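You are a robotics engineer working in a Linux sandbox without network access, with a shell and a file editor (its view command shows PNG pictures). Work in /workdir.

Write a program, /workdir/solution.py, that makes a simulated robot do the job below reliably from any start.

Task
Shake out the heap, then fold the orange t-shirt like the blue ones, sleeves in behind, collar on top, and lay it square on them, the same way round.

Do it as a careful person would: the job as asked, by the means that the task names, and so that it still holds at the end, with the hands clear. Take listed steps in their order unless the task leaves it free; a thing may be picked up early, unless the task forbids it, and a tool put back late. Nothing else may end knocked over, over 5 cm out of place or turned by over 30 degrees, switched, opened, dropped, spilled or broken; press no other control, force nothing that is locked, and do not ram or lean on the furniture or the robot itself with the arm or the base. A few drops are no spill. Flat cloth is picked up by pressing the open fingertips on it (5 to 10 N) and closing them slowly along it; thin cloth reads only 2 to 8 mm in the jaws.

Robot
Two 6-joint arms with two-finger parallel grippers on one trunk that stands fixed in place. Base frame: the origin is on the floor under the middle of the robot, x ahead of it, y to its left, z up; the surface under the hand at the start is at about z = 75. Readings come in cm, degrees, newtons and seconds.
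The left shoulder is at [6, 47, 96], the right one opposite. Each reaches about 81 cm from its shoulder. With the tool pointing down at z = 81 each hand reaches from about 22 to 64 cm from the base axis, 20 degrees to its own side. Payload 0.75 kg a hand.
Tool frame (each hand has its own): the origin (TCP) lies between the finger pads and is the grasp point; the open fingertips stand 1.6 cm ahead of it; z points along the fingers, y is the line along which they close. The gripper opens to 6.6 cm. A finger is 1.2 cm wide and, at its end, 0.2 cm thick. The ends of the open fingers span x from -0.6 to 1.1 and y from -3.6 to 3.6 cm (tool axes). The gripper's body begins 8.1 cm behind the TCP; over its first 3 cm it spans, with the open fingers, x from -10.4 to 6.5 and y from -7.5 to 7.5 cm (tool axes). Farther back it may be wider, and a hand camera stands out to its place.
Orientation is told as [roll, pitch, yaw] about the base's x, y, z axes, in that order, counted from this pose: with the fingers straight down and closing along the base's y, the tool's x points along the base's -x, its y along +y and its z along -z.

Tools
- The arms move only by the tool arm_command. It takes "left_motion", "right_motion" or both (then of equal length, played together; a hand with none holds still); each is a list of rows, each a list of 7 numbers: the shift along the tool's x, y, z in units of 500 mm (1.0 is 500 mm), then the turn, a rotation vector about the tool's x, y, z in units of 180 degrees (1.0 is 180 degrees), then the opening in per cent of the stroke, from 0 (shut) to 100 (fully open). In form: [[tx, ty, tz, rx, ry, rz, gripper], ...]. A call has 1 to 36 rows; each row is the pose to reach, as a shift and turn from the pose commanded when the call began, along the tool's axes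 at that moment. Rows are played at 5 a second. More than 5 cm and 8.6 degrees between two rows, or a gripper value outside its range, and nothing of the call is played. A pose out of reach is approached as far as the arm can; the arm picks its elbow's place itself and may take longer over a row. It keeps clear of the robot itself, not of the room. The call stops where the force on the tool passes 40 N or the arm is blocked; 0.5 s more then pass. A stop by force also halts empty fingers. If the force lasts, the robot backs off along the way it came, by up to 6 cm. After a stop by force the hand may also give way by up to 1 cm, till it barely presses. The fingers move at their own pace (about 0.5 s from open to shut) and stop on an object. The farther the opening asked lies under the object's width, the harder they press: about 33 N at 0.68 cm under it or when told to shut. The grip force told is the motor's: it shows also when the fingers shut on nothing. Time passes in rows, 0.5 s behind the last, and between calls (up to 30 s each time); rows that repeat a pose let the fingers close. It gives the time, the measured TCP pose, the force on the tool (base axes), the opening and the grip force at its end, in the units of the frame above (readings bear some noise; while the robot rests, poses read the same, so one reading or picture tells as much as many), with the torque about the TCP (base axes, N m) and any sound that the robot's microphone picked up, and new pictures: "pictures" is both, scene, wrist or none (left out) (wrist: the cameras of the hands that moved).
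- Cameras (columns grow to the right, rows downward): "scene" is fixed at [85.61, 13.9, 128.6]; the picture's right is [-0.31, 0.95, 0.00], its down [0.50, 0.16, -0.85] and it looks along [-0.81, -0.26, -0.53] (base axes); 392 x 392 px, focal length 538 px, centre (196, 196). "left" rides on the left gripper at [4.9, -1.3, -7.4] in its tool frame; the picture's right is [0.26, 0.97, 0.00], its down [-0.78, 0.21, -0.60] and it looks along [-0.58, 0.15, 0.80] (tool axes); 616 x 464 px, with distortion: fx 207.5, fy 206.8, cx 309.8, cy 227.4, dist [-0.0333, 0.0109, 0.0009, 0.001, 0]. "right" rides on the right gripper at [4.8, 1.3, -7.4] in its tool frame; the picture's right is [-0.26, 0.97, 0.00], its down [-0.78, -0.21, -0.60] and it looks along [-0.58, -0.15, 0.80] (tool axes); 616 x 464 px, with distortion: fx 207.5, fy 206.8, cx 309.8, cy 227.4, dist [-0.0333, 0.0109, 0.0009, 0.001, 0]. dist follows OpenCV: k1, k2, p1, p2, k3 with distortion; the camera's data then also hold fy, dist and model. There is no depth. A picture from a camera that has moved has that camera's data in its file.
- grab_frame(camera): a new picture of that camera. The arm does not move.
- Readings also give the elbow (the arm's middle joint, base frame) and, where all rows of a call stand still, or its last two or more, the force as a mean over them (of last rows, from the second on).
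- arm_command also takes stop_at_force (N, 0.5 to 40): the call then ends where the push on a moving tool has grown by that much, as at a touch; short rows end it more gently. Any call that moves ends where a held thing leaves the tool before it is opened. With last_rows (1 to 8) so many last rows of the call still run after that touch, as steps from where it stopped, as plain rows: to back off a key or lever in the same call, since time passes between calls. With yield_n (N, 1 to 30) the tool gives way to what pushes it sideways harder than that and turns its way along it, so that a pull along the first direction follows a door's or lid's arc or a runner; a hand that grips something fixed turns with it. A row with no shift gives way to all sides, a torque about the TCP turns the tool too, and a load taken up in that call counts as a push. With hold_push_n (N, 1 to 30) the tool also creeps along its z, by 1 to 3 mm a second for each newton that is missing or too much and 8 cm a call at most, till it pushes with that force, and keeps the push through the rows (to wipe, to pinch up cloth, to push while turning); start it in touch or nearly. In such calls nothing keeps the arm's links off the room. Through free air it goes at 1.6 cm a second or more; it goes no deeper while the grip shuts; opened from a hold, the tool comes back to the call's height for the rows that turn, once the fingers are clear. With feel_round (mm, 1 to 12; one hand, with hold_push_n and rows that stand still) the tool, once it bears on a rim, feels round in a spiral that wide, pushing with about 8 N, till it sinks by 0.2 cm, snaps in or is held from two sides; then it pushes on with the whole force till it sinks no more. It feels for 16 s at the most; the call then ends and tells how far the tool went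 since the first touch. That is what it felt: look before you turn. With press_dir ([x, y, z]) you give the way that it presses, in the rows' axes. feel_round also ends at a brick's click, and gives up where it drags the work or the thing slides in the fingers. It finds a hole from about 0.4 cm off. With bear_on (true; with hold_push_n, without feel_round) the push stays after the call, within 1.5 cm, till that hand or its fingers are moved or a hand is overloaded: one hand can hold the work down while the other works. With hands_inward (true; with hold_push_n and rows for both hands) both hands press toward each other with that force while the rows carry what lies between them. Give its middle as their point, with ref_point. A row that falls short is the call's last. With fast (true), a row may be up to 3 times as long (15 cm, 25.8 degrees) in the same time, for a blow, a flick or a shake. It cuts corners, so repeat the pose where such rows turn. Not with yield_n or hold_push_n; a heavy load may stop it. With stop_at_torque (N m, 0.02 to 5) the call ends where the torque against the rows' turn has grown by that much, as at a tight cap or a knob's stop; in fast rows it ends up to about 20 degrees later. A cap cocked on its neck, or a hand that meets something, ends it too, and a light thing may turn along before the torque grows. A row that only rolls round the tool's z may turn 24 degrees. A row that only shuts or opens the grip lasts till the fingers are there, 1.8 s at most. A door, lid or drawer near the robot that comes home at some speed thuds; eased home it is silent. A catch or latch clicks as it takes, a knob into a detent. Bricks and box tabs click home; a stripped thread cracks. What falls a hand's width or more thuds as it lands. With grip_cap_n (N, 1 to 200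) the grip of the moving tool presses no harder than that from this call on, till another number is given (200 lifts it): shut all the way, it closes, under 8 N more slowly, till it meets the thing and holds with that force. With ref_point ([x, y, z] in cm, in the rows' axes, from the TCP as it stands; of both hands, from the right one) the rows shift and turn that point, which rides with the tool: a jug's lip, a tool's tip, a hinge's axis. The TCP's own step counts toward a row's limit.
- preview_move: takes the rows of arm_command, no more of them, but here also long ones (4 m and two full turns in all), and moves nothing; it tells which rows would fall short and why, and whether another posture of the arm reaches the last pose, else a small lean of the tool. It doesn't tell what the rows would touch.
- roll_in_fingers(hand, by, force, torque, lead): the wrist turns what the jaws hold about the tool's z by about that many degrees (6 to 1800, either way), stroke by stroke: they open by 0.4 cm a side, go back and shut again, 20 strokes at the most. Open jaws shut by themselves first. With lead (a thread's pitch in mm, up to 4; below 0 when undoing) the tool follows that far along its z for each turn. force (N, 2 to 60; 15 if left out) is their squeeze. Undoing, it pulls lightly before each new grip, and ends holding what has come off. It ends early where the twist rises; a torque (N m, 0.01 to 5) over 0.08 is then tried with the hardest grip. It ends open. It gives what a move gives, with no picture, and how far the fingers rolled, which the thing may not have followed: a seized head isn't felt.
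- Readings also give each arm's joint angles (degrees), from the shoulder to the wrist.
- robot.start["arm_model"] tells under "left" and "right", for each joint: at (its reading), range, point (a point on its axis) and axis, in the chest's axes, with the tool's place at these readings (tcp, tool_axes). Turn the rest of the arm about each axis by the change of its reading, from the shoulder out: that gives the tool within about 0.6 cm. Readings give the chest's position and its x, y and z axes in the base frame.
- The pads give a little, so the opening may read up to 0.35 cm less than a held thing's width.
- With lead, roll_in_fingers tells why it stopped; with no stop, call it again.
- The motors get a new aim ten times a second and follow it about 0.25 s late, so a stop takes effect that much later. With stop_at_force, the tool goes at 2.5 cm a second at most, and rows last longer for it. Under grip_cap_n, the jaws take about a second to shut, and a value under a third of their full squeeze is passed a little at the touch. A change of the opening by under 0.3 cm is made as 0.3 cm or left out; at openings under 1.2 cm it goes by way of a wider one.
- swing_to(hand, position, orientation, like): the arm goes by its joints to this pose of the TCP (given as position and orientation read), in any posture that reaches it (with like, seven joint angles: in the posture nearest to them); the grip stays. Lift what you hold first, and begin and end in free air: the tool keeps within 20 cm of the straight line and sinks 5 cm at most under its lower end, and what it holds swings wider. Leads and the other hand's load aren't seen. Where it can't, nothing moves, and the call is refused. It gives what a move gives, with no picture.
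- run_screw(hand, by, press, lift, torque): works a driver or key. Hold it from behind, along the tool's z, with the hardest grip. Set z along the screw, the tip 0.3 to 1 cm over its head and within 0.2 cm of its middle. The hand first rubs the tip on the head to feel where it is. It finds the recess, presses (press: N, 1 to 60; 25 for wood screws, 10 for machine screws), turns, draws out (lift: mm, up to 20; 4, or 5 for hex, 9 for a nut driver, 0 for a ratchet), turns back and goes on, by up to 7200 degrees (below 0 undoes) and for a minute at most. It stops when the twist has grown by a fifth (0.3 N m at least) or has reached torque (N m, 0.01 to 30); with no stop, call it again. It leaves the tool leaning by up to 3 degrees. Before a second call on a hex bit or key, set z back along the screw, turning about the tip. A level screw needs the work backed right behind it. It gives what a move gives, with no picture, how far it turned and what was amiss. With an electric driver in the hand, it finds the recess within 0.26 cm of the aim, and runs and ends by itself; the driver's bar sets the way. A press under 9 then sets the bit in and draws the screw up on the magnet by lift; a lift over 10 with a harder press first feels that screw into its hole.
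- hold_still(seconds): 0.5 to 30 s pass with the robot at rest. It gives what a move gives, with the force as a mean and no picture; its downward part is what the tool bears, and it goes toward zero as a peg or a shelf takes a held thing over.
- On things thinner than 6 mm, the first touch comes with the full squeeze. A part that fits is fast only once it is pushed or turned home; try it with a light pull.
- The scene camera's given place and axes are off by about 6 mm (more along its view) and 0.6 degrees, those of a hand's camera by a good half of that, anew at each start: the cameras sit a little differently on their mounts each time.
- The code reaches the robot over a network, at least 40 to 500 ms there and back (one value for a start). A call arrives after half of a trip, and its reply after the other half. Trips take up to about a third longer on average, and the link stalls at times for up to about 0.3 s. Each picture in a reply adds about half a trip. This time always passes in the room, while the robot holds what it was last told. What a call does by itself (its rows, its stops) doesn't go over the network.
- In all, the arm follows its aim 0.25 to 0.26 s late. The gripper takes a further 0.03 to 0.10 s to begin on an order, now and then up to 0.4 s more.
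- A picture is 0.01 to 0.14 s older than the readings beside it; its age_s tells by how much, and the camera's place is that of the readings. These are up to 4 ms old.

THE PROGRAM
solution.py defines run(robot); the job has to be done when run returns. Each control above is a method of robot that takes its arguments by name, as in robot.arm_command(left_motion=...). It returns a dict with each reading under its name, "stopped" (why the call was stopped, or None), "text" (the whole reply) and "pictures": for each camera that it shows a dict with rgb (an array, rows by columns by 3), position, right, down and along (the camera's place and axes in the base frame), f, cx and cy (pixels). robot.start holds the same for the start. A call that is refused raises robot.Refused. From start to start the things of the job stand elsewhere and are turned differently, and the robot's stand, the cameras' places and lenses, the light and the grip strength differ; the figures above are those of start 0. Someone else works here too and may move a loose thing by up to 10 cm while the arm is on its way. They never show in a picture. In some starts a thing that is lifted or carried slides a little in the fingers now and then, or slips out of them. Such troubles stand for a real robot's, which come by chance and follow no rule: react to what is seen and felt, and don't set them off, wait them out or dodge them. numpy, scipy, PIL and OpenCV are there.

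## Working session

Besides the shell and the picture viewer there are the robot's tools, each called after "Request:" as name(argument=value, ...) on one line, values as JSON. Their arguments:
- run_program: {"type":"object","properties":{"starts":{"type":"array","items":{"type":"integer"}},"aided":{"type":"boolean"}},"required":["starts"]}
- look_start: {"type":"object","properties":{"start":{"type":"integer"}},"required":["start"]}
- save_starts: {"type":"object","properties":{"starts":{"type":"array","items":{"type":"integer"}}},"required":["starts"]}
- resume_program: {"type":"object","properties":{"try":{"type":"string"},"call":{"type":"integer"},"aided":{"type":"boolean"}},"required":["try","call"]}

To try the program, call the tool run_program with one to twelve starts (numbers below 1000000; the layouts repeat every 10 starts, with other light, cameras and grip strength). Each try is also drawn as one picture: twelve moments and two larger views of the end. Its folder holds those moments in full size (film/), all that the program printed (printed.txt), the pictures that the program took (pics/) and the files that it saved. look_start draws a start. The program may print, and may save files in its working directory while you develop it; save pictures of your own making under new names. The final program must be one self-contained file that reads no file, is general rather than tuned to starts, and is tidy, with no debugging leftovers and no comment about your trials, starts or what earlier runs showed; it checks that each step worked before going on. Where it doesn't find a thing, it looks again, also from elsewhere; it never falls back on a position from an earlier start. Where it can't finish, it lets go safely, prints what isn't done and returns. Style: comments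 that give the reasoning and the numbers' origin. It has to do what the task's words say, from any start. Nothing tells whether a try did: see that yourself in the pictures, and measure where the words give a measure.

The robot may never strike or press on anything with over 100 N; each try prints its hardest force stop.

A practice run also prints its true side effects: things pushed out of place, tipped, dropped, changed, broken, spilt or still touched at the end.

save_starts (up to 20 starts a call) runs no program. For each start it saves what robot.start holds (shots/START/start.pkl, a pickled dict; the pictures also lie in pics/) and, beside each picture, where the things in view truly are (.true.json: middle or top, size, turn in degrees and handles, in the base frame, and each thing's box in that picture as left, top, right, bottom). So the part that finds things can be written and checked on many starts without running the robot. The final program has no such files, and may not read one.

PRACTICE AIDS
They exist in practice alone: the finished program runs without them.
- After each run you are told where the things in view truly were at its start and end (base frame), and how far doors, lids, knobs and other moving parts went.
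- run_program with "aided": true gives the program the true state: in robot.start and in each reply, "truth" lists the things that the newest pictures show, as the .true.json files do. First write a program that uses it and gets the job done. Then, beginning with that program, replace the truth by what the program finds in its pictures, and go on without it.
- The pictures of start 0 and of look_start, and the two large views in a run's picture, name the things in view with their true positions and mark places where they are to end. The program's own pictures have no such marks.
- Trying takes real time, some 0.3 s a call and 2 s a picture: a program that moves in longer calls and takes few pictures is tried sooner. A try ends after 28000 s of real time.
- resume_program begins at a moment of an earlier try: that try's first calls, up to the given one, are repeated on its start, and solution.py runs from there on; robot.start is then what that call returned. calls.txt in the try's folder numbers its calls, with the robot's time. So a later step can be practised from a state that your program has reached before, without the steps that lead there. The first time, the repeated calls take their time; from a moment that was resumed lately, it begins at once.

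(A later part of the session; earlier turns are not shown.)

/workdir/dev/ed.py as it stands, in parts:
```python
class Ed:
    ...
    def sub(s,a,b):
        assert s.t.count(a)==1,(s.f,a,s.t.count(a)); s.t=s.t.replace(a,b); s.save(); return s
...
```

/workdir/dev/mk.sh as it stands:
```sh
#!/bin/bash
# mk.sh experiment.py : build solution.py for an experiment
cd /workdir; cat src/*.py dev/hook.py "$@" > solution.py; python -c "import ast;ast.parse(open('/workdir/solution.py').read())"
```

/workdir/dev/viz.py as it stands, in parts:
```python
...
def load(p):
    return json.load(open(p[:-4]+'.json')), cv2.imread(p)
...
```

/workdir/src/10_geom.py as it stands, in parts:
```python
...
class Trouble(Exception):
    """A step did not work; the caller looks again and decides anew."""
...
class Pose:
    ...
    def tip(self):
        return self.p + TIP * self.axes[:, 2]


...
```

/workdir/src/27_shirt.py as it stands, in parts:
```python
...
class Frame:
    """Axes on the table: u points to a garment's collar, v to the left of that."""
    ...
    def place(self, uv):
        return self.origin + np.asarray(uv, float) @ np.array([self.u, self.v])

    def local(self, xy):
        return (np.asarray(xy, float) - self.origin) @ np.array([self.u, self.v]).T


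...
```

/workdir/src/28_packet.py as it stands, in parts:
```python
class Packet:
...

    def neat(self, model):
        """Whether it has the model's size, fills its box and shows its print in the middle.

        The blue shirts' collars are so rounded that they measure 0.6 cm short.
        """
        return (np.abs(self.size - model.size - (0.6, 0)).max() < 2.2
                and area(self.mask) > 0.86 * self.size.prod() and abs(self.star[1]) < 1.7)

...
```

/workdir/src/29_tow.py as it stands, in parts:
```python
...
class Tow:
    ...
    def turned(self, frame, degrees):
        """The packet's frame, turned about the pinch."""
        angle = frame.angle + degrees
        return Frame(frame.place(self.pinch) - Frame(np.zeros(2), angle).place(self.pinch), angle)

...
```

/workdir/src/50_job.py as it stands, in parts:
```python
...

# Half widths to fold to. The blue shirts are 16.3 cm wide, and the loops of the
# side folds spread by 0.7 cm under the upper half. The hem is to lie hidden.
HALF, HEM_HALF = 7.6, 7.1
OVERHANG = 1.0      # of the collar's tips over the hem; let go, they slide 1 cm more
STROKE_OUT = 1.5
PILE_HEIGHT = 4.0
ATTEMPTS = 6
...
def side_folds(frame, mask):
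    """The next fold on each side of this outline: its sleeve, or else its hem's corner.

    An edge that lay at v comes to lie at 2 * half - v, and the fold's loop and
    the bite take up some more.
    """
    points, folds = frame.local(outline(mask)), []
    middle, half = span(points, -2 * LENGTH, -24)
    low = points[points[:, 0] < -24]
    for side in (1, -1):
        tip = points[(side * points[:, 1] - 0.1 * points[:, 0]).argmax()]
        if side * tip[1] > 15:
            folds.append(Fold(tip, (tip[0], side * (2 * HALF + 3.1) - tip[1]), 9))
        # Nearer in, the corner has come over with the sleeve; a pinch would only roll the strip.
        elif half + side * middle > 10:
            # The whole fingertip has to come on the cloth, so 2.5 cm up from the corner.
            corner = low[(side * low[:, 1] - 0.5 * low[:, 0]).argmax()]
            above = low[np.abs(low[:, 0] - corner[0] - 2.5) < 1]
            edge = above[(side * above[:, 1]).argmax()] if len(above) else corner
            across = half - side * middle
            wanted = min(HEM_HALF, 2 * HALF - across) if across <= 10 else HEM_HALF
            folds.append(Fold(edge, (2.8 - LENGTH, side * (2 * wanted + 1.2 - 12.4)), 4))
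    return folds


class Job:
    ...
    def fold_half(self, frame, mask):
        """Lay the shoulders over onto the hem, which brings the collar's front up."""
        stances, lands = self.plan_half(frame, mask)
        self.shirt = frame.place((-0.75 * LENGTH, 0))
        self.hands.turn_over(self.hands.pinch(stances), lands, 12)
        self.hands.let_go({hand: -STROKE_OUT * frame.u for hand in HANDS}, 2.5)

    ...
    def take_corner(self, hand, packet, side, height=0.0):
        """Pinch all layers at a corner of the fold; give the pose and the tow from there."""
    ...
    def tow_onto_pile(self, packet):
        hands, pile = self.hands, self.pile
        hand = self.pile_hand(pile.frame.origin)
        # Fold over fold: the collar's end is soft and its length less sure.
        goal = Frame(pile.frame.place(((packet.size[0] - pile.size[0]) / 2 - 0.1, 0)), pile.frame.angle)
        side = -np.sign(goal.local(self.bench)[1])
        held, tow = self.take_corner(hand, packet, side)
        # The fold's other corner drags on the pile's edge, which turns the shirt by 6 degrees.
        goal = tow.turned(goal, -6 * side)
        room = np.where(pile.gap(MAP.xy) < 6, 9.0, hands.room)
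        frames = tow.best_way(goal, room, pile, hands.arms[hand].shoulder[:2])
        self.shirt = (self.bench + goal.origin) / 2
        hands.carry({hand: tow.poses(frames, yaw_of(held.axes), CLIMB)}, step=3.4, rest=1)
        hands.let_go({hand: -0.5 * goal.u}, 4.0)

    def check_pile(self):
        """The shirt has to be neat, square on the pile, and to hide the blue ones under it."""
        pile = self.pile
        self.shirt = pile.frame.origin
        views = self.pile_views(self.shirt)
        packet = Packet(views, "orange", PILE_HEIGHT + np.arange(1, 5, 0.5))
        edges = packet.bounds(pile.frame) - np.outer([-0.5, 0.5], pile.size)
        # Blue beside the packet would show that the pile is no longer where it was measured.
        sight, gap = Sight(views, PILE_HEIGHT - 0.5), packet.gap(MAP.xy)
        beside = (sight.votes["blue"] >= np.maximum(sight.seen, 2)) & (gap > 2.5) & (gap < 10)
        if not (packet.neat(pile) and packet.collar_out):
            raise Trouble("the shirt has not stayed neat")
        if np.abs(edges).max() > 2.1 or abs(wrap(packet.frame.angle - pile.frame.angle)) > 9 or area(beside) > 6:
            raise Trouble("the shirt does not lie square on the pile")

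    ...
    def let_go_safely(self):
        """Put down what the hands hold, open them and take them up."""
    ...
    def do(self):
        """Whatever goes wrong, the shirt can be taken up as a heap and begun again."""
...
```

```bash
cd /workdir; grep -n "def fold_in" -B3 -A75 src_v2/50_job.py | head -130; grep -v "^#.* > \|pinched" runs/040_start46/log.txt | sed -n '1,200p' | tail -28 | cut -c1-220
```

```text
288-
289-    # ------------------------------------------------------------ folding
290-
291:    def fold_in(self, frame, side, edge, end, apex):
292-        """Take a point of one side's edge over to end; both are (u, v) in the shirt's axes."""
293-        hands, inward = self.hands, frame.angle - 90 * side
294-
295-        def stretch(hand):
296-            # Pinching takes more reach than laying down, for which the hand may lean farther.
297-            return (np.linalg.norm(frame.place([edge, end]) - hands.arms[hand].shoulder[:2], axis=1) + (4, 0)).max()
298-
299-        hand = min(HANDS, key=stretch)
300-        stance = hands.stance(hand, Bite(frame.place(edge), inward, 2.5, 3.5))
301-        held = hands.pinch({hand: stance}, alone=True)
302-        hands.turn_over(held, {hand: tip_pose(at(frame.place(end), 2), held[hand].axes)}, apex)
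303-        hands.let_go({hand: 1.5 * heading(inward)}, 2.0)
304-
305-    def fold_sides(self, lay):
306-        """Fold the sleeves and then the hem's corners onto the back; give the strip's outline.
307-
308-        An edge that lay at v comes to lie at 2 * half - v, and the fold's loop
309-        and the bite take up some more.
310-        """
311-        frame, mask = lay.frame, lay.mask
312-        for _ in range(5):
313-            points, folds = frame.local(outline(mask)), []
314-            for side in (1, -1):
315-                tip = points[(side * points[:, 1] - 0.1 * points[:, 0]).argmax()]
316-                low = points[points[:, 0] < -24]
317-                if not len(low):
318-                    raise Trouble("the shirt has not stayed flat")
319-                corner = low[(side * low[:, 1] - 0.5 * low[:, 0]).argmax()]
320-                if side * tip[1] > 15:
321-                    reach = (side * tip[1] + 20.3) / 2
322-                    folds.append((side, tip, (-9.3, side * (2 * HALF + 3.2 - reach)), 9))
323-                elif (side * low[:, 1]).max() > HALF + 0.6:
324-                    # The whole fingertip has to come on the cloth, so 2.5 cm up from the corner.
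325-                    above = low[np.abs(low[:, 0] - corner[0] - 2.5) < 1]
326-                    edge = above[(side * above[:, 1]).argmax()] if len(above) else corner
327-                    folds.append((side, edge, (2.8 - LENGTH, side * (2 * HEM_HALF + 1.2 - 12.4)), 4))
328-            if not folds:
329-                return mask
330-            for fold in folds:
331-                try:
332-                    self.fold_in(frame, *fold)
333-                except Missed as trouble:
334-                    print(f"Trying again: {trouble}.")
335-            mask = self.look().piece("orange")
336-        raise Trouble("the sides do not stay folded in")
337-
338-    def fold_half(self, frame, mask):
339-        """Lay the shoulders over onto the hem, the collar's tips a little past it."""
340-        hands = self.hands
341-        points = frame.local(MAP.xy[mask])
342-        upper = points[(points[:, 0] < -4) & (points[:, 0] > -16), 1]
343-        middle, half = (upper.max() + upper.min()) / 2, np.ptp(upper) / 2
344-        top, hem = points[:, 0].max(), points[np.abs(points[:, 1] - middle) < 5, 0].min()
345-        if abs(middle) > 1.5 or abs(half - HALF) > 1.5 or abs(top - hem - LENGTH) > 2.5:
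346-            raise Trouble("the strip is not straight")
347-        edges, ends = {}, {}
348-        for hand, side in SIDE.items():
349-            v = middle + side * (half - 1.7)
350-            u = points[np.abs(points[:, 1] - v) < 0.3, 0].max()
351-            edges[hand] = frame.place((u, v))
352-            ends[hand] = frame.place((hem - 1.8 + (top - u) + 2.5, v))
353-        stances, lands = {}, {}
354-        for hand in HANDS:
355-            bite = Bite(edges[hand], frame.angle + 180, 4.2, 5.2)
356-            stances[hand] = hands.stance(hand, bite, edges[OTHER[hand]])
357-            lands[hand] = hands.landing(hand, ends[hand], yaw_of(stances[hand][0].axes), ends[OTHER[hand]])
358-        hands.turn_over(hands.pinch(stances), lands, 12)
359-        hands.let_go({hand: -1.5 * frame.u for hand in HANDS}, 2.5)
360-        self.shirt = frame.place((hem + LENGTH / 4, middle))
361-
362-    def look_at_packet(self):
363-        packet = Packet(self.look(0.5).views, "orange", np.arange(1, 4, 0.5))
364-        if not packet.neat(self.pile):
365-            raise Trouble("the shirt is not folded neatly")
366-        return packet
#36 t61 lay at [49.6 10.6] angle 42 score 24 overlap 0.25 worst 20.3 up 0 sh 0 hem 0 open 0.27
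#36 t61 pinch right [37.5 -1.6 75. ] yaw 74 lean 0
#48 t88 trail length 28.5 [[36.2, -21.2, 89.8], [31.9, -9.4, 75.2], [43.9, 9.0, 75.4], [34.1, -13.8, 75.1]]
#48 t88 pinch left [44.3  8.1 75. ] yaw -40 lean 0
#57 t106 let go | l tip [30.  17.1 79.8] F [0.8 0.5 1.8] w 0.22 | r tip [ 30.8 -16.9  79.4] F [ 0.9 -0.1  1.7] w 0.36
#65 t116 lay at [47.2  6.3] angle 30 score 41 overlap 0.57 worst 15.5 up 0 sh 1 hem 0 open 0.62
#65 t116 pinch left [38.2 14.  75. ] yaw -60 lean 5
#65 t116 pinch right [48.6 -5.8 75. ] yaw 120 lean 5
#74 t136 let go | l tip [54.6 10.8 77.4] F [-9.6  5.9  1.6] w 0.22 | r tip [ 53.8 -11.4  76.9] F [-9.6 -5.6  1.1] w 0.24
#82 t145 lay at [59.   0.1] angle 2 score 108 overlap 0.95 worst 2.2 up 0 sh 1 hem 1 open 0.95
#82 t145 pinch left [55.1 11.2 75. ] yaw -88 lean 10
#82 t145 pinch right [ 54.9 -11.2  75. ] yaw 92 lean 10
#91 t165 let go | l tip [53.8 11.1 77.7] F [-9.2  6.6  1.6] w 0.29 | r tip [ 53.6 -10.9  77.7] F [-10.1  -6.4   1.5] w 0.26
#99 t175 lay at [59.4  0.2] angle 2 score 106 overlap 0.94 worst 1.2 up 0 sh 1 hem 1 open 0.98
#99 t175 pinch left [50.  19.3 75. ] yaw 2 lean 0
#105 t188 let go | l tip [50.9 -1.9 78.4] F [-8.1 10.1  1.8] w 0.26
#107 t191 pinch right [ 50.6 -19.3  75. ] yaw 2 lean 0
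#113 t203 let go | r tip [50.5  1.9 78.4] F [2.2 1.8 1.3] w 0.24
#121 t213 pinch left [30.4  9.1 75. ] yaw 2 lean 0
#127 t225 let go | l tip [28.9  2.  78. ] F [-2.8  7.1  1.2] w 0.34
#135 t234 profile 6.7/-7.1 7.3/-6.9 7.2/-6.6 7.0/-7.1 6.5/-6.9 5.8/-7.2 5.3/-7.3 u -35.2..-0.9
#135 t234 pinch left [56.6  5.8 75. ] yaw -88 lean 30
#135 t234 pinch right [55.8 -5.3 75. ] yaw 92 lean 35
#141 t248 let go | l tip [26.5  4.1 79.3] F [ 0.5 -1.7  2.4] w 0.38 | r tip [27.7 -6.8 79.3] F [1.6 0.7 2. ] w 0.26
#149 t258 packet orange [31.1 -1.1] angle -165 size [17.1 13.7] top 3.0 star [-4.3  0.1] fill 0.94
#149 t258 TROUBLE in look_at_packet the shirt is not folded neatly
#149 t258 FAILED the shirt is not folded neatly
#149 t258 PRINT FAILED Trouble('the shirt is not folded neatly')
```

```bash
cd /workdir; python dev/dbg.py 040 "[e for e in D if e['tag']=='packet orange' and e['height']>4][:1]" 5 11 "(13,13)"; python - <<'EOF'
import json,glob
for f in sorted(glob.glob('/workdir/shots/2/pics/*.true.json'))[:1]:
    print(f); print(json.dumps([t for t in json.load(open(f)) if 'shirt' in t.get('name','')] if isinstance(json.load(open(f)),list) else json.load(open(f)))[:2500])
EOF
```

```text
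5
/workdir/shots/2/pics/000_left.true.json
{"time_s": 0.0, "things": [{"name": "orange t-shirt", "centre": [39.3, 1.2, 77.1], "corners": [[51.9, -1.6, 75.3], [38.7, 9.4, 77.7], [31.0, 7.6, 76.0], [36.2, -9.9, 76.4]], "top_z": 81.2, "own_corners": [[36.9, -8.6, 75.2], [40.9, -5.2, 77.1], [51.1, -2.4, 75.3], [32.1, 8.1, 75.1]], "lies_open": 0.27, "neck": [48.4, 2.0, 75.8], "box": [155, 80, 282, 207]}, {"name": "folded blue t-shirt", "centre": [42.5, -31.9, 78.0], "size": [16.3, 17.8, 2.0], "yaw": -89.0, "tilt": 0, "foot_top_z": [77.0, 79.0], "box": [-19, 32, 70, 171]}, {"name": "folded blue t-shirt", "centre": [42.2, -32.8, 76.0], "size": [16.3, 17.8, 2.0], "yaw": -91.0, "tilt": 0, "foot_top_z": [74.8, 77.2], "box": [-20, 23, 76, 161]}, {"name": "test button", "centre": [65.0, 22.0, 77.0], "moves": "slides", "axis": [0.0, 0.0, -1.0], "now": -0.0, "shut_open": [0.0, 0.3], "box": [301, 284, 310, 289]}, {"name": "screwdriver", "centre": [59.2, 36.3, 75.8], "size": [13.4, 1.9, 1.6], "yaw": -70.0, "tilt": 0, "foot_top_z": [75.0, 76.6], "box": [342, 277, 381, 285]}]}
```

View /workdir/pics/a.png

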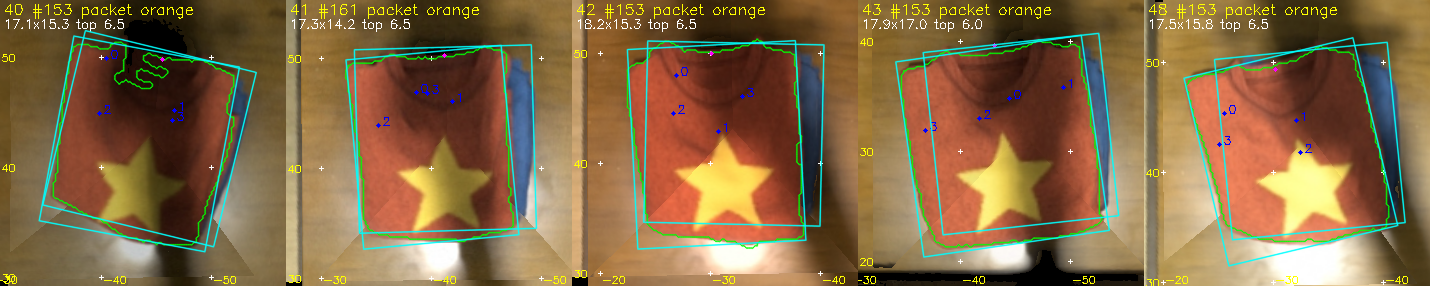

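View /workdir/runs/040_start42/film.png

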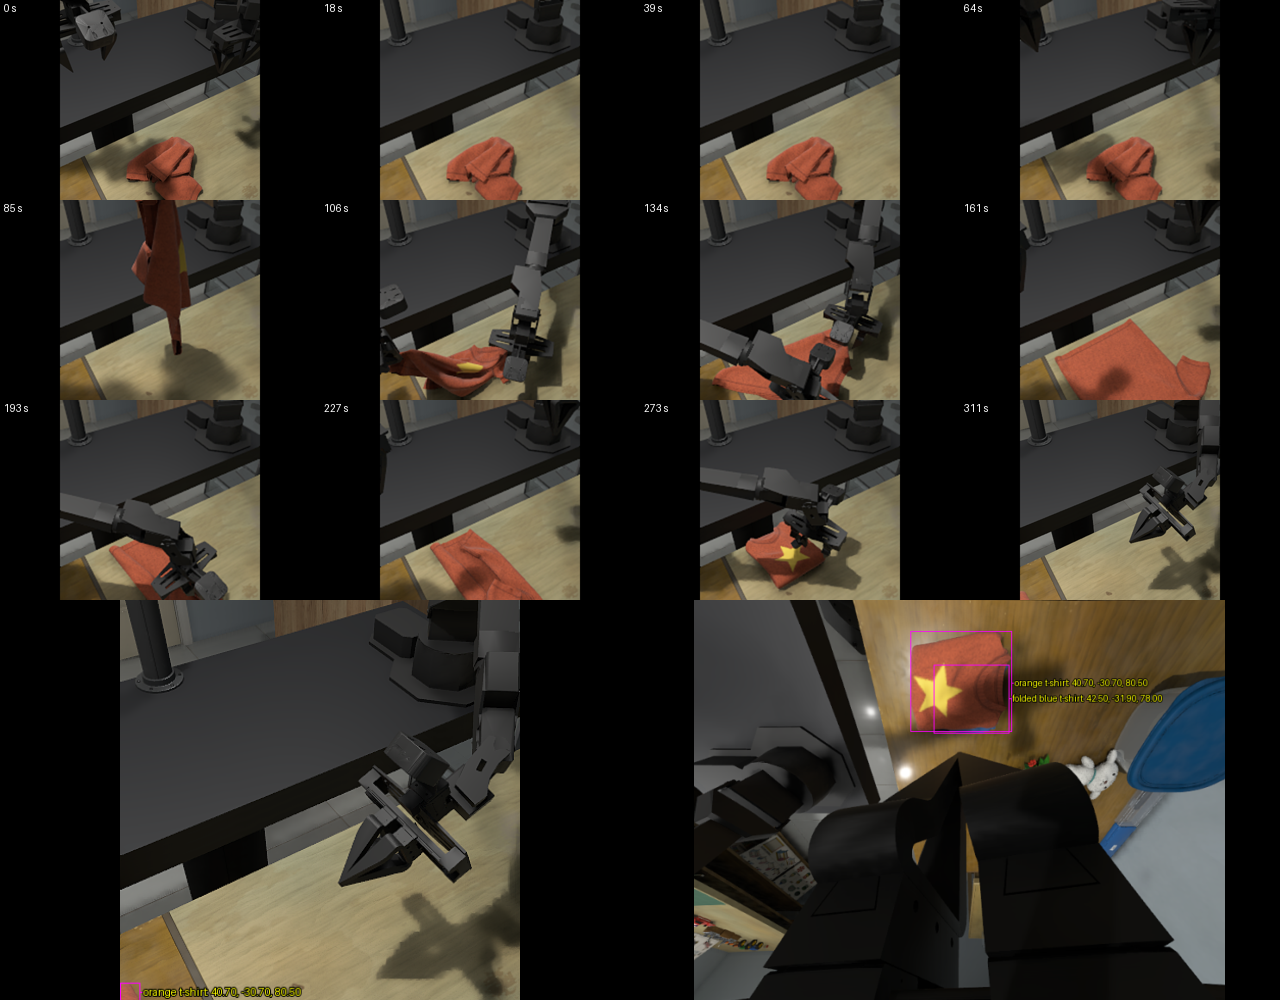

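```bash
cd /workdir; python - <<'EOF'
exec(open('/workdir/dev/ed.py').read())
e=Ed('src/50_job.py')
e.sub("""# Half widths to fold to. The blue shirts are 16.3 cm wide, and the loops of the
# side folds spread by 0.7 cm under the upper half. The hem is to lie hidden.
HALF, HEM_HALF = 7.6, 7.1""","""# Half widths to fold to. The blue shirts are 16.3 cm wide, and the loops of the
# side folds spread by 0.7 cm under the upper half. The hem is to lie hidden.
HALF, HEM_HALF = 7.8, 7.3""")
e.sub("STROKE_OUT = 1.5\n","")
e.sub("-STROKE_OUT * frame.u","-1.5 * frame.u")
e.sub("side * (2 * HALF + 3.1) - tip[1]","side * (2 * HALF + 3.7) - tip[1]")
e.sub("elif half + side * middle > 10:","elif half + side * middle > 10 or (half > HALF + 0.8 and side * middle > 0):")
e.sub("""        if not packet.neat(self.pile):
            raise Trouble("the shirt is not folded neatly")""","""        # Its length is unsure here: the collar is at the table's edge, and may lie
        # flipped back until the tow strokes it out.
        if not packet.neat(self.pile, 4.0):
            raise Trouble("the shirt is not folded neatly")""")
e.sub("""        # Fold over fold: the collar's end is soft and its length less sure.
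        goal = Frame(pile.frame.place(((packet.size[0] - pile.size[0]) / 2 - 0.1, 0)), pile.frame.angle)
        side = -np.sign(goal.local(self.bench)[1])
        held, tow = self.take_corner(hand, packet, side)
        # The fold's other corner drags on the pile's edge, which turns the shirt by 6 degrees.
        goal = tow.turned(goal, -6 * side)
""","""        side = -np.sign(pile.frame.local(self.bench)[1])
        held, tow = self.take_corner(hand, packet, side)
        # Fold over fold: the collar's end is soft and its length less sure. The far
        # corner drags on the pile's edge, which holds the shirt back by 1 cm and 4.5 degrees.
        middle = pile.frame.place(((packet.size[0] - pile.size[0]) / 2 + 0.4, 0.9 * side))
        goal = tow.turned(Frame(middle, pile.frame.angle), -4.5 * side)
""")
e.sub("if not (packet.neat(pile) and packet.collar_out):","if not (packet.neat(pile, 2.2) and packet.collar_out):")
e.sub("np.abs(edges).max() > 2.1 or","np.abs(edges).max() > 2.2 or")
e=Ed('src/28_packet.py')
e.sub('''    def neat(self, model):
        """Whether it has the model's size, fills its box and shows its print in the middle.

        The blue shirts' collars are so rounded that they measure 0.6 cm short.
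        """
        return (np.abs(self.size - model.size - (0.6, 0)).max() < 2.2
''','''    def neat(self, model, slack):
        """Whether it has the model's size, fills its box and shows its print in the middle.

        slack is for the length. The blue shirts' collars are so rounded that they
        measure 0.6 cm short.
        """
        return ((np.abs(self.size - model.size - (0.6, 0)) < (slack, 2.2)).all()
''')
EOF
cat dev/ed.py; grep -n "HALF\|slack" src/50_job.py src/28_packet.py; for d in runs/040*; do grep "packet blue" $d/log.txt | cut -c1-140; done
```

```text
class Ed:
    def __init__(s,f): s.f='/workdir/'+f; s.t=open(s.f).read()
    def sub(s,a,b):
        assert s.t.count(a)==1,(s.f,a,s.t.count(a)); s.t=s.t.replace(a,b); s.save(); return s
    def between(s,a,b,new):
        i=s.t.index(a); j=s.t.index(b,i) if b else len(s.t); s.t=s.t[:i]+new+s.t[j:]; s.save(); return s
    def save(s): open(s.f,'w').write(s.t)
src/50_job.py:16:HALF, HEM_HALF = 7.8, 7.3
src/50_job.py:22:SLEEVES_IN = mirror([(0, 4.2), (-1.6, HALF), (-18, HALF), (-LENGTH, 12.4)])
src/50_job.py:23:STRIP = mirror([(0, 4.2), (-1.6, HALF), (-LENGTH, HEM_HALF)])
src/50_job.py:78:            folds.append(Fold(tip, (tip[0], side * (2 * HALF + 3.7) - tip[1]), 9))
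src/50_job.py:80:        elif half + side * middle > 10 or (half > HALF + 0.8 and side * middle > 0):
src/50_job.py:86:            wanted = min(HEM_HALF, 2 * HALF - across) if across <= 10 else HEM_HALF
src/50_job.py:408:        if (abs(middle) > 1.5 or abs(half - HALF) > 1.1 or abs(hem_middle - middle) > 2.5
src/50_job.py:448:        stance = hands.stance(hand, bite, height=height, slack=15)
src/28_packet.py:29:    def neat(self, model, slack):
src/28_packet.py:32:        slack is for the length. The blue shirts' collars are so rounded that they
src/28_packet.py:35:        return ((np.abs(self.size - model.size - (0.6, 0)) < (slack, 2.2)).all()
#30 t62 packet blue [ 42.6 -44.3] angle -14 size [16.4 16.1] top 3.0 star [-4.9  0.4] fill 0.89
#138 t279 packet blue [ 42.6 -44.3] angle -14 size [16.3 16. ] top 3.5 star [-4.9  0.4] fill 0.90
#30 t49 packet blue [ 42.7 -41.1] angle 0 size [16.5 16. ] top 3.5 star [-5.   0.3] fill 0.93
#146 t236 packet blue [ 42.7 -41.2] angle 2 size [16.7 16.1] top 3.0 star [-5.   0.5] fill 0.93
#30 t58 packet blue [ 42.8 -32.1] angle 1 size [16.5 15.9] top 3.5 star [-4.9  0.8] fill 0.93
#138 t266 packet blue [ 42.8 -32.1] angle -1 size [16.5 16. ] top 3.5 star [-5.   0.4] fill 0.93
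#30 t58 packet blue [ 31.6 -45.6] angle 7 size [16.4 15.8] top 3.5 star [-4.9  0.6] fill 0.93
#138 t268 packet blue [ 31.7 -45.5] angle 6 size [16.7 16.1] top 3.0 star [-5.   0.4] fill 0.93
#30 t51 packet blue [ 37.3 -47.9] angle 5 size [16.6 16. ] top 3.0 star [-4.9  0.7] fill 0.93
#30 t49 packet blue [ 29.9 -44.6] angle -6 size [16.7 16.1] top 3.0 star [-5.   0.5] fill 0.92
#30 t53 packet blue [ 41.8 -31.9] angle 2 size [16.7 16.2] top 3.0 star [-5.   0.4] fill 0.93
#30 t49 packet blue [ 37.6 -41.6] angle 10 size [16.5 15.9] top 3.5 star [-4.9  0.6] fill 0.92
#30 t48 packet blue [ 42.9 -33.3] angle 6 size [16.7 16.1] top 3.0 star [-5.   0.6] fill 0.93
#138 t222 packet blue [ 42.9 -33.2] angle 6 size [16.5 15.8] top 3.5 star [-5.   0.5] fill 0.93
#30 t55 packet blue [ 32.4 -52.3] angle 8 size [16.6 15.9] top 3.5 star [-5.   0.6] fill 0.93
```

```bash
cd /workdir; python dev/dbg.py 040_start45 "[e for e in D if 'marks' in e and e['tag'] not in ('packet blue',)]" 6 5 "(24,24)"; grep "trail length\|PRINT\|TROUBLE" runs/040_start45/log.txt | cut -c1-200
```

```text
16
#48 t81 trail length 30.3 [[32.4, -23.5, 90.6], [32.1, -15.4, 75.2], [38.7, 5.4, 75.1], [29.0, -15.2, 75.1]]
#77 t137 trail length 24.5 [[28.7, -7.4, 76.7], [27.0, 3.0, 75.1], [30.5, 14.8, 94.0], [35.7, -4.5, 76.6]]
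#124 t227 trail length 32.0 [[37.1, -8.7, 75.2], [31.0, 9.5, 75.2], [31.8, 10.7, 75.7], [33.4, -19.1, 92.7]]
#221 t395 trail length 33.0 [[33.2, -19.2, 92.1], [27.3, -9.7, 75.2], [27.3, 12.1, 75.9], [33.9, -9.7, 75.1]]
#277 t487 TROUBLE in fold_half the strip is not straight
#277 t487 PRINT FAILED Trouble('the strip is not straight')
```

View /workdir/pics/a.png

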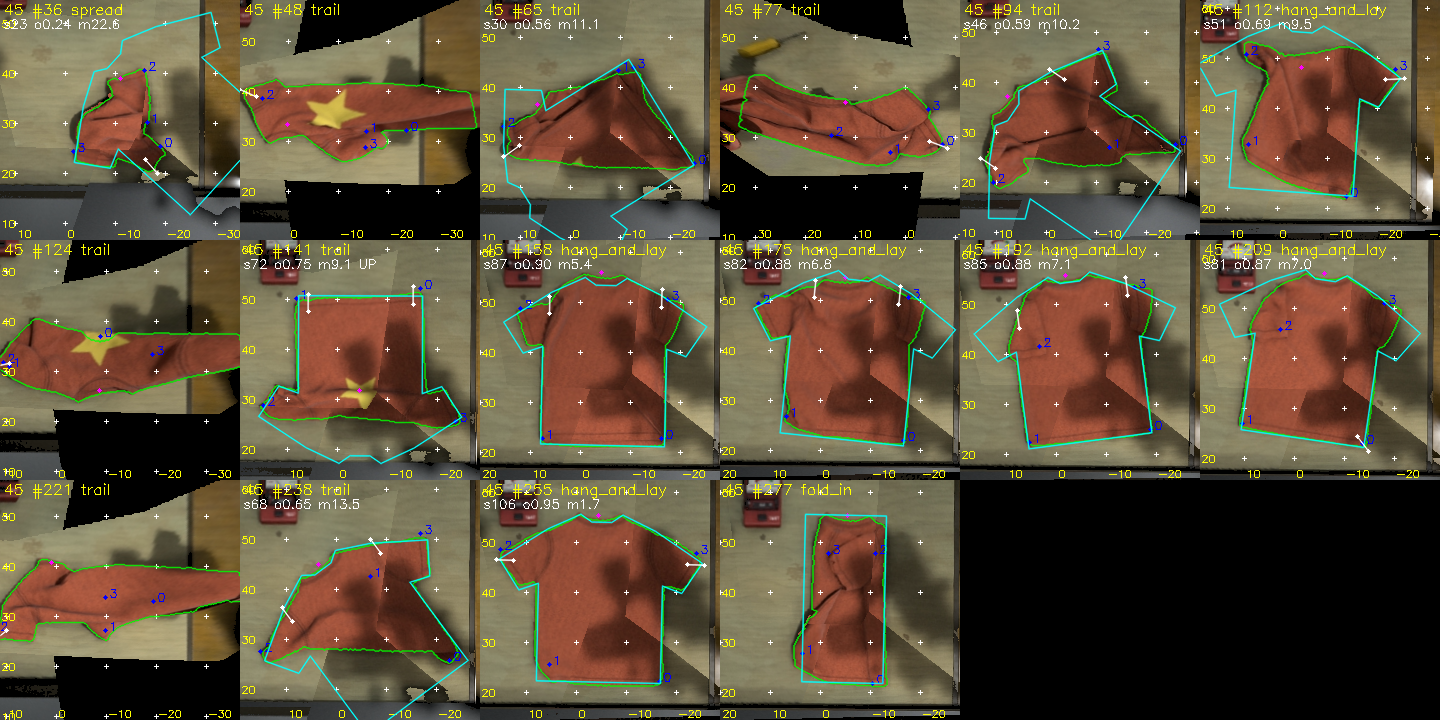

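```bash
cd /workdir; cat > dev/y7.py <<'EOF'
ATTEMPTS=1
def experiment(s,job):
    try: job.do()
    finally: job.let_go_safely()
EOF
dev/mk.sh dev/carry.py dev/y7.py; timeout 500 python dev/t16.py "range(10)" "[(0,0,0)]" 2>&1 | tail -12
```

```text
0 [42.5  0. ] (0, 0, 0) 
1 [42.  0.] (0, 0, 0) 
2 [42.5  0. ] (0, 0, 0) 
3 [38.5 -4. ] (0, 0, 0) 
4 [39.5 -3. ] (0, 0, 0) 
5 [38.5 -5. ] (0, 0, 0) 
6 [42.  0.] (0, 0, 0) 
7 [39. -4.] (0, 0, 0) 
8 [42.5  0. ] (0, 0, 0) 
9 [ 37. -11.] (0, 0, 0) 
```

Request:
run_program(starts=[50,51,52,53,54,55,56,57,58,59], aided=true)

```text
start 50: the program ran to its end; ended at 263 s after 153 calls; force stops 0; side effects: none; picture: runs/041_start50/film.png
truly, at the start (base frame, cm): orange t-shirt middle [41.2, -8.8, 77.1], its own corners (two of the hem, then the upper outer ends) [[38.5, -18.5, 75.2], [42.6, -15.2, 77.1], [52.8, -12.7, 75.3], [34.2, -1.7, 75.1]], the middle of its top edge [50.3, -8.3, 75.8], 27% lying open; folded blue t-shirt middle [42.1, -44.4, 78.0], turned -102.0 degrees; folded blue t-shirt middle [41.6, -46.0, 76.0], turned -105.0 degrees; test button middle [65.0, 12.0, 77.0], slid to -0.0 (shut 0.0, open 0.3); screwdriver middle [59.2, 26.3, 75.8], turned -70.0 degrees; battery tester middle [69.0, 12.0, 76.5], turned -90.0 degrees
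truly, at the end (base frame, cm): orange t-shirt middle [40.7, -43.7, 80.4], its own corners (two of the hem, then the upper outer ends) [[47.4, -33.9, 77.0], [44.4, -45.8, 79.8], [44.7, -41.4, 80.7], [45.3, -41.8, 79.5]], the middle of its top edge [49.9, -45.2, 79.2], 30% lying open; folded blue t-shirt middle [42.1, -44.4, 78.0], turned -102.0 degrees; screwdriver middle [59.2, 26.3, 75.8], turned -70.0 degrees
truly, parts that move: test button slides from 0 (shut) to 3 (open) mm: -0 at the start, -0 to -0 on the way, -0 at the end; charger switch slides from 0 (shut) to 14 (open) mm: 0 at the start, 0 to 0 on the way, 0 at the end; tester spring slides from 0 (shut) to 3 (open) mm: -0 at the start, -0 to -0 on the way, -0 at the end; green box lid turns from 0 (shut) to 115 (open) degrees: -0 at the start, -0 to -0 on the way, -0 at the end
FAILED Trouble('the shirt does not lie square on the pile')
real 796 s, robot 263 s, 153 calls, 47 pictures

start 51: the program ran to its end; ended at 297 s after 161 calls; force stops 0; side effects: none; picture: runs/041_start51/film.png
truly, at the start (base frame, cm): orange t-shirt middle [41.1, -3.7, 77.1], its own corners (two of the hem, then the upper outer ends) [[35.8, -12.2, 75.2], [40.7, -10.2, 77.1], [51.2, -10.7, 75.3], [36.5, 5.1, 75.1]], the middle of its top edge [50.1, -5.7, 75.8], 27% lying open; folded blue t-shirt middle [42.7, -41.7, 78.0], turned -88.0 degrees; folded blue t-shirt middle [42.5, -42.6, 76.0], turned -91.0 degrees; test button middle [65.0, 12.0, 77.0], slid to -0.0 (shut 0.0, open 0.3); screwdriver middle [59.2, 26.3, 75.8], turned -70.0 degrees; battery tester middle [69.0, 12.0, 76.5], turned -90.0 degrees
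truly, at the end (base frame, cm): orange t-shirt middle [42.3, -41.8, 80.5], its own corners (two of the hem, then the upper outer ends) [[49.7, -40.4, 80.1], [45.3, -41.4, 79.6], [45.1, -42.1, 80.1], [45.5, -40.5, 79.9]], the middle of its top edge [50.9, -42.0, 79.3], 28% lying open; folded blue t-shirt middle [42.7, -41.8, 78.0], turned -88.0 degrees; folded blue t-shirt middle [42.5, -42.6, 76.0], turned -91.0 degrees; screwdriver middle [59.2, 26.3, 75.8], turned -70.0 degrees
truly, parts that move: test button slides from 0 (shut) to 3 (open) mm: -0 at the start, -0 to -0 on the way, -0 at the end; charger switch slides from 0 (shut) to 14 (open) mm: 0 at the start, 0 to 0 on the way, 0 at the end; green box lid turns from 0 (shut) to 115 (open) degrees: -0 at the start, -0 to -0 on the way, -0 at the end
real 950 s, robot 297 s, 161 calls, 47 pictures

start 52: the program ran to its end; ended at 288 s after 153 calls; force stops 0; side effects: none; picture: runs/041_start52/film.png
truly, at the start (base frame, cm): orange t-shirt middle [39.3, 1.2, 77.1], its own corners (two of the hem, then the upper outer ends) [[36.9, -8.6, 75.2], [40.9, -5.2, 77.1], [51.1, -2.3, 75.3], [32.1, 8.1, 75.1]], the middle of its top edge [48.4, 2.0, 75.8], 27% lying open; folded blue t-shirt middle [42.5, -31.9, 78.0], turned -89.0 degrees; folded blue t-shirt middle [42.2, -32.8, 76.0], turned -91.0 degrees
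truly, at the end (base frame, cm): orange t-shirt middle [41.7, -32.6, 80.3], its own corners (two of the hem, then the upper outer ends) [[48.2, -23.7, 79.9], [43.1, -34.2, 79.9], [47.1, -29.4, 80.0], [47.9, -31.5, 79.2]], the middle of its top edge [52.3, -33.2, 80.1], 32% lying open; folded blue t-shirt middle [42.5, -31.9, 78.0], turned -89.0 degrees; folded blue t-shirt middle [42.2, -32.8, 76.0], turned -91.0 degrees
truly, parts that move: test button slides from 0 (shut) to 3 (open) mm: -0 at the start, -0 to -0 on the way, -0 at the end; charger switch slides from 0 (shut) to 14 (open) mm: 0 at the start, 0 to 0 on the way, 0 at the end; tester spring slides from 0 (shut) to 3 (open) mm: -0 at the start, -0 to -0 on the way, -0 at the end; green box lid turns from 0 (shut) to 115 (open) degrees: -0 at the start, -0 to -0 on the way, -0 at the end
FAILED Trouble('the shirt has not stayed neat')
real 841 s, robot 288 s, 153 calls, 47 pictures

start 53: the program ran to its end; ended at 302 s after 170 calls; force stops 0; side effects: none; picture: runs/041_start53/film.png
truly, at the start (base frame, cm): orange t-shirt middle [33.4, -1.8, 77.1], its own corners (two of the hem, then the upper outer ends) [[28.3, -10.4, 75.2], [33.1, -8.3, 77.1], [43.6, -8.6, 75.3], [28.6, 6.9, 75.1]], the middle of its top edge [42.4, -3.7, 75.8], 27% lying open; folded blue t-shirt middle [32.2, -45.6, 78.0], turned -82.0 degrees; folded blue t-shirt middle [32.2, -46.1, 76.0], turned -85.0 degrees; test button middle [55.0, 12.0, 77.0], slid to -0.0 (shut 0.0, open 0.3); artificial plant middle [53.3, -61.6, 78.1], turned -129.0 degrees; screwdriver middle [49.2, 26.3, 75.8], turned -70.0 degrees; battery tester middle [59.0, 12.0, 76.5], turned -90.0 degrees; tub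 lid middle [80.8, -49.4, 85.4], turned -90.0 degrees
truly, at the end (base frame, cm): orange t-shirt middle [31.4, -45.7, 80.4], its own corners (two of the hem, then the upper outer ends) [[36.4, -38.2, 80.3], [32.8, -43.8, 80.1], [35.1, -42.4, 79.6], [32.0, -38.7, 80.3]], the middle of its top edge [39.2, -41.5, 79.2], 29% lying open; folded blue t-shirt middle [32.2, -45.6, 78.0], turned -82.0 degrees; folded blue t-shirt middle [32.2, -46.1, 76.0], turned -85.0 degrees; artificial plant middle [53.3, -61.6, 78.1], turned -129.0 degrees
truly, parts that move: test button slides from 0 (shut) to 3 (open) mm: -0 at the start, -0 to -0 on the way, -0 at the end; charger switch slides from 0 (shut) to 14 (open) mm: 0 at the start, 0 to 0 on the way, 0 at the end; green box lid turns from 0 (shut) to 115 (open) degrees: -0 at the start, -0 to -0 on the way, -0 at the end; tester needle turns from 0 (shut) to 85 (open) degrees: 0 at the start, 0 to 0 on the way, 0 at the end; tester spring slides from 0 (shut) to 3 (open) mm: -0 at the start, -0 to -0 on the way, -0 at the end
real 931 s, robot 301 s, 170 calls, 51 pictures

start 54: the program ran to its end; ended at 273 s after 153 calls; force stops 0; side effects: none; picture: runs/041_start54/film.png
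truly, at the start (base frame, cm): orange t-shirt middle [37.1, -12.4, 77.1], its own corners (two of the hem, then the upper outer ends) [[28.7, -17.8, 75.2], [33.9, -18.1, 77.1], [43.2, -23.1, 75.3], [36.8, -2.4, 75.1]], the middle of its top edge [44.3, -18.1, 75.8], 27% lying open; test button middle [60.0, 7.0, 77.0], slid to -0.0 (shut 0.0, open 0.3); screwdriver middle [54.2, 21.3, 75.8], turned -70.0 degrees; folded blue t-shirt middle [37.6, -47.3, 78.0], turned -85.0 degrees; battery tester middle [64.0, 7.0, 76.5], turned -90.0 degrees; folded blue t-shirt middle [37.6, -48.0, 76.0], turned -88.0 degrees; charger switch middle [70.0, 24.4, 77.9], slid to 0.0 (shut 0.0, open 1.4)
truly, at the end (base frame, cm): orange t-shirt middle [36.7, -47.1, 80.3], its own corners (two of the hem, then the upper outer ends) [[43.3, -40.1, 80.1], [40.5, -48.3, 80.2], [40.5, -44.5, 80.2], [38.5, -37.9, 79.8]], the middle of its top edge [46.1, -47.2, 79.2], 31% lying open; screwdriver middle [54.2, 21.3, 75.8], turned -70.0 degrees
truly, parts that move: test button slides from 0 (shut) to 3 (open) mm: -0 at the start, -0 to -0 on the way, -0 at the end; charger switch slides from 0 (shut) to 14 (open) mm: 0 at the start, 0 to 0 on the way, 0 at the end; green box lid turns from 0 (shut) to 115 (open) degrees: -0 at the start, -0 to -0 on the way, -0 at the end; tester spring slides from 0 (shut) to 3 (open) mm: -0 at the start, -0 to -0 on the way, -0 at the end; tester needle turns from 0 (shut) to 85 (open) degrees: 0 at the start, 0 to 0 on the way, 0 at the end; front charger spring slides from 0 (shut) to 3 (open) mm: -0 at the start, -0 to -0 on the way, -0 at the end; back charger spring slides from 0 (shut) to 3 (open) mm: -0 at the start, -0 to -0 on the way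, -0 at the end
real 864 s, robot 272 s, 153 calls, 47 pictures

start 55: the program ran to its end; ended at 395 s after 207 calls; force stops 0; side effects: none; picture: runs/041_start55/film.png
truly, at the start (base frame, cm): orange t-shirt middle [30.0, -9.9, 77.1], its own corners (two of the hem, then the upper outer ends) [[25.6, -18.9, 75.2], [30.3, -16.4, 77.1], [40.8, -15.8, 75.3], [24.5, -1.6, 75.1]], the middle of its top edge [39.1, -11.0, 75.8], 26% lying open; test button middle [55.0, 12.0, 77.0], slid to -0.0 (shut 0.0, open 0.3); folded blue t-shirt middle [31.0, -44.5, 78.0], turned -94.0 degrees; screwdriver middle [49.2, 26.3, 75.8], turned -70.0 degrees; folded blue t-shirt middle [30.7, -45.8, 76.0], turned -97.0 degrees; battery tester middle [59.0, 12.0, 76.5], turned -90.0 degrees; battery charger middle [68.0, 27.0, 76.9], turned -90.0 degrees
truly, at the end (base frame, cm): orange t-shirt middle [30.4, -44.7, 80.4], its own corners (two of the hem, then the upper outer ends) [[37.5, -41.7, 79.9], [33.8, -45.3, 80.1], [35.0, -44.4, 79.5], [31.9, -43.9, 79.5]], the middle of its top edge [39.1, -44.8, 79.2], 31% lying open
truly, parts that move: test button slides from 0 (shut) to 3 (open) mm: -0 at the start, -0 to -0 on the way, -0 at the end; charger switch slides from 0 (shut) to 14 (open) mm: 0 at the start, 0 to 0 on the way, 0 at the end; green box lid turns from 0 (shut) to 115 (open) degrees: -0 at the start, -0 to -0 on the way, -0 at the end; tester spring slides from 0 (shut) to 3 (open) mm: -0 at the start, -0 to -0 on the way, -0 at the end
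real 1126 s, robot 395 s, 207 calls, 57 pictures

start 56: the program ran to its end; ended at 291 s after 167 calls; force stops 0; side effects: none; picture: runs/041_start56/film.png
truly, at the start (base frame, cm): orange t-shirt middle [47.7, 0.0, 77.1], its own corners (two of the hem, then the upper outer ends) [[38.9, -4.8, 75.2], [44.2, -5.5, 77.1], [53.1, -11.0, 75.3], [48.0, 10.0, 75.1]], the middle of its top edge [54.6, -6.1, 75.8], 27% lying open; folded blue t-shirt middle [41.9, -31.6, 78.0], turned -86.0 degrees; folded blue t-shirt middle [41.9, -32.4, 76.0], turned -89.0 degrees; test button middle [65.0, 22.0, 77.0], slid to -0.0 (shut 0.0, open 0.3); screwdriver middle [59.2, 36.3, 75.8], turned -70.0 degrees
truly, at the end (base frame, cm): orange t-shirt middle [40.8, -31.8, 80.5], its own corners (two of the hem, then the upper outer ends) [[45.7, -32.3, 80.4], [43.9, -31.8, 80.1], [43.3, -32.5, 80.8], [46.1, -28.7, 80.3]], the middle of its top edge [49.8, -32.7, 80.3], 29% lying open; folded blue t-shirt middle [41.9, -31.6, 78.0], turned -86.0 degrees; folded blue t-shirt middle [41.9, -32.4, 76.0], turned -89.0 degrees
truly, parts that move: test button slides from 0 (shut) to 3 (open) mm: -0 at the start, -0 to -0 on the way, -0 at the end; tester spring slides from 0 (shut) to 3 (open) mm: -0 at the start, -0 to -0 on the way, -0 at the end; green box lid turns from 0 (shut) to 115 (open) degrees: -0 at the start, -0 to -0 on the way, -0 at the end
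FAILED Trouble('the shirt has not stayed neat')
real 954 s, robot 290 s, 167 calls, 51 pictures

start 57: the program ran to its end; ended at 310 s after 153 calls; force stops 0; side effects: none; picture: runs/041_start57/film.png
truly, at the start (base frame, cm): orange t-shirt middle [36.0, -2.5, 77.1], its own corners (two of the hem, then the upper outer ends) [[29.5, -10.1, 75.2], [34.6, -8.8, 77.1], [44.9, -10.9, 75.3], [32.7, 6.9, 75.1]], the middle of its top edge [44.5, -5.8, 75.8], 26% lying open; test button middle [55.0, 12.0, 77.0], slid to -0.0 (shut 0.0, open 0.3); screwdriver middle [49.2, 26.3, 75.8], turned -70.0 degrees; battery tester middle [59.0, 12.0, 76.5], turned -90.0 degrees; folded blue t-shirt middle [37.8, -41.3, 78.0], turned -79.0 degrees; folded blue t-shirt middle [37.8, -41.6, 76.0], turned -82.0 degrees; charger switch middle [65.0, 29.4, 77.9], slid to 0.0 (shut 0.0, open 1.4); battery charger middle [68.0, 27.0, 76.9], turned -90.0 degrees; rechargeable battery middle [73.0, 13.4, 75.9], turned -84.0 degrees
truly, at the end (base frame, cm): orange t-shirt middle [37.5, -42.0, 80.4], its own corners (two of the hem, then the upper outer ends) [[44.3, -36.3, 80.2], [40.0, -40.9, 80.0], [41.9, -39.7, 79.6], [40.0, -35.7, 80.0]], the middle of its top edge [47.0, -40.8, 81.2], 30% lying open; folded blue t-shirt middle [37.8, -41.3, 78.0], turned -79.0 degrees; folded blue t-shirt middle [37.8, -41.6, 76.0], turned -82.0 degrees; artificial plant middle [53.3, -61.6, 78.1], turned -129.0 degrees
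truly, parts that move: test button slides from 0 (shut) to 3 (open) mm: -0 at the start, -0 to -0 on the way, -0 at the end; charger switch slides from 0 (shut) to 14 (open) mm: 0 at the start, 0 to 0 on the way, 0 at the end; tester needle turns from 0 (shut) to 85 (open) degrees: 0 at the start, 0 to 0 on the way, 0 at the end; green box lid turns from 0 (shut) to 115 (open) degrees: -0 at the start, -0 to -0 on the way, -0 at the end; tester spring slides from 0 (shut) to 3 (open) mm: -0 at the start, -0 to -0 on the way, -0 at the end
real 854 s, robot 310 s, 153 calls, 47 pictures

start 58: the program ran to its end; ended at 326 s after 170 calls; force stops 0; side effects: none; picture: runs/041_start58/film.png
truly, at the start (base frame, cm): orange t-shirt middle [49.6, 5.9, 77.1], its own corners (two of the hem, then the upper outer ends) [[43.7, -2.2, 75.2], [48.7, -0.5, 77.1], [59.2, -1.8, 75.3], [45.6, 15.1, 75.1]], the middle of its top edge [58.4, 3.3, 75.8], 26% lying open; folded blue t-shirt middle [42.2, -33.2, 78.0], turned -83.0 degrees; folded blue t-shirt middle [42.2, -33.7, 76.0], turned -86.0 degrees; test button middle [65.0, 22.0, 77.0], slid to -0.0 (shut 0.0, open 0.3)
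truly, at the end (base frame, cm): orange t-shirt middle [41.9, -32.8, 80.4], its own corners (two of the hem, then the upper outer ends) [[46.9, -30.9, 80.2], [48.1, -34.0, 80.0], [43.7, -30.2, 81.9], [44.8, -30.6, 81.0]], the middle of its top edge [50.9, -34.0, 79.4], 29% lying open; folded blue t-shirt middle [42.2, -33.2, 78.0], turned -83.0 degrees; folded blue t-shirt middle [42.2, -33.7, 76.0], turned -86.0 degrees
truly, parts that move: test button slides from 0 (shut) to 3 (open) mm: -0 at the start, -0 to -0 on the way, -0 at the end; tester spring slides from 0 (shut) to 3 (open) mm: -0 at the start, -0 to -0 on the way, -0 at the end; green box lid turns from 0 (shut) to 115 (open) degrees: -0 at the start, -0 to -0 on the way, -0 at the end
real 931 s, robot 325 s, 170 calls, 51 pictures

start 59: the program ran to its end; ended at 292 s after 153 calls; force stops 0; side effects: none; picture: runs/041_start59/film.png
truly, at the start (base frame, cm): orange t-shirt middle [36.6, -18.4, 77.1], its own corners (two of the hem, then the upper outer ends) [[29.4, -25.4, 75.2], [34.6, -24.7, 77.1], [44.7, -27.7, 75.3], [34.2, -8.8, 75.1]], the middle of its top edge [44.7, -22.6, 75.8], 27% lying open; folded blue t-shirt middle [32.3, -52.3, 78.0], turned -81.0 degrees; test button middle [55.0, 2.0, 77.0], slid to -0.0 (shut 0.0, open 0.3); folded blue t-shirt middle [32.3, -52.7, 76.0], turned -84.0 degrees; screwdriver middle [49.2, 16.3, 75.8], turned -70.0 degrees; battery tester middle [59.0, 2.0, 76.5], turned -90.0 degrees
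truly, at the end (base frame, cm): orange t-shirt middle [31.4, -52.5, 80.4], its own corners (two of the hem, then the upper outer ends) [[36.1, -45.4, 79.7], [35.0, -52.4, 80.2], [35.7, -51.0, 79.6], [29.2, -47.0, 79.5]], the middle of its top edge [41.4, -51.8, 79.2], 34% lying open; folded blue t-shirt middle [32.3, -52.3, 78.0], turned -81.0 degrees; folded blue t-shirt middle [32.3, -52.7, 76.0], turned -84.0 degrees; duster middle [49.0, 38.0, 75.3], its own corners [[40.4, 44.5, 75.1], [40.4, 43.9, 75.3], [40.8, 44.0, 75.4], [41.2, 44.3, 75.6]], 27% lying open; screwdriver middle [49.2, 16.3, 75.8], turned -70.0 degrees
truly, parts that move: test button slides from 0 (shut) to 3 (open) mm: -0 at the start, -0 to -0 on the way, -0 at the end; green box lid turns from 0 (shut) to 115 (open) degrees: -0 at the start, -0 to -0 on the way, -0 at the end; charger switch slides from 0 (shut) to 14 (open) mm: 0 at the start, 0 to 0 on the way, 0 at the end; front charger spring slides from 0 (shut) to 3 (open) mm: -0 at the start, -0 to -0 on the way, -0 at the end; tester needle turns from 0 (shut) to 85 (open) degrees: 0 at the start, 0 to 0 on the way, 0 at the end; tester spring slides from 0 (shut) to 3 (open) mm: -0 at the start, -0 to -0 on the way, -0 at the end
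FAILED Trouble('the shirt has not stayed neat')
real 955 s, robot 292 s, 153 calls, 47 pictures
```

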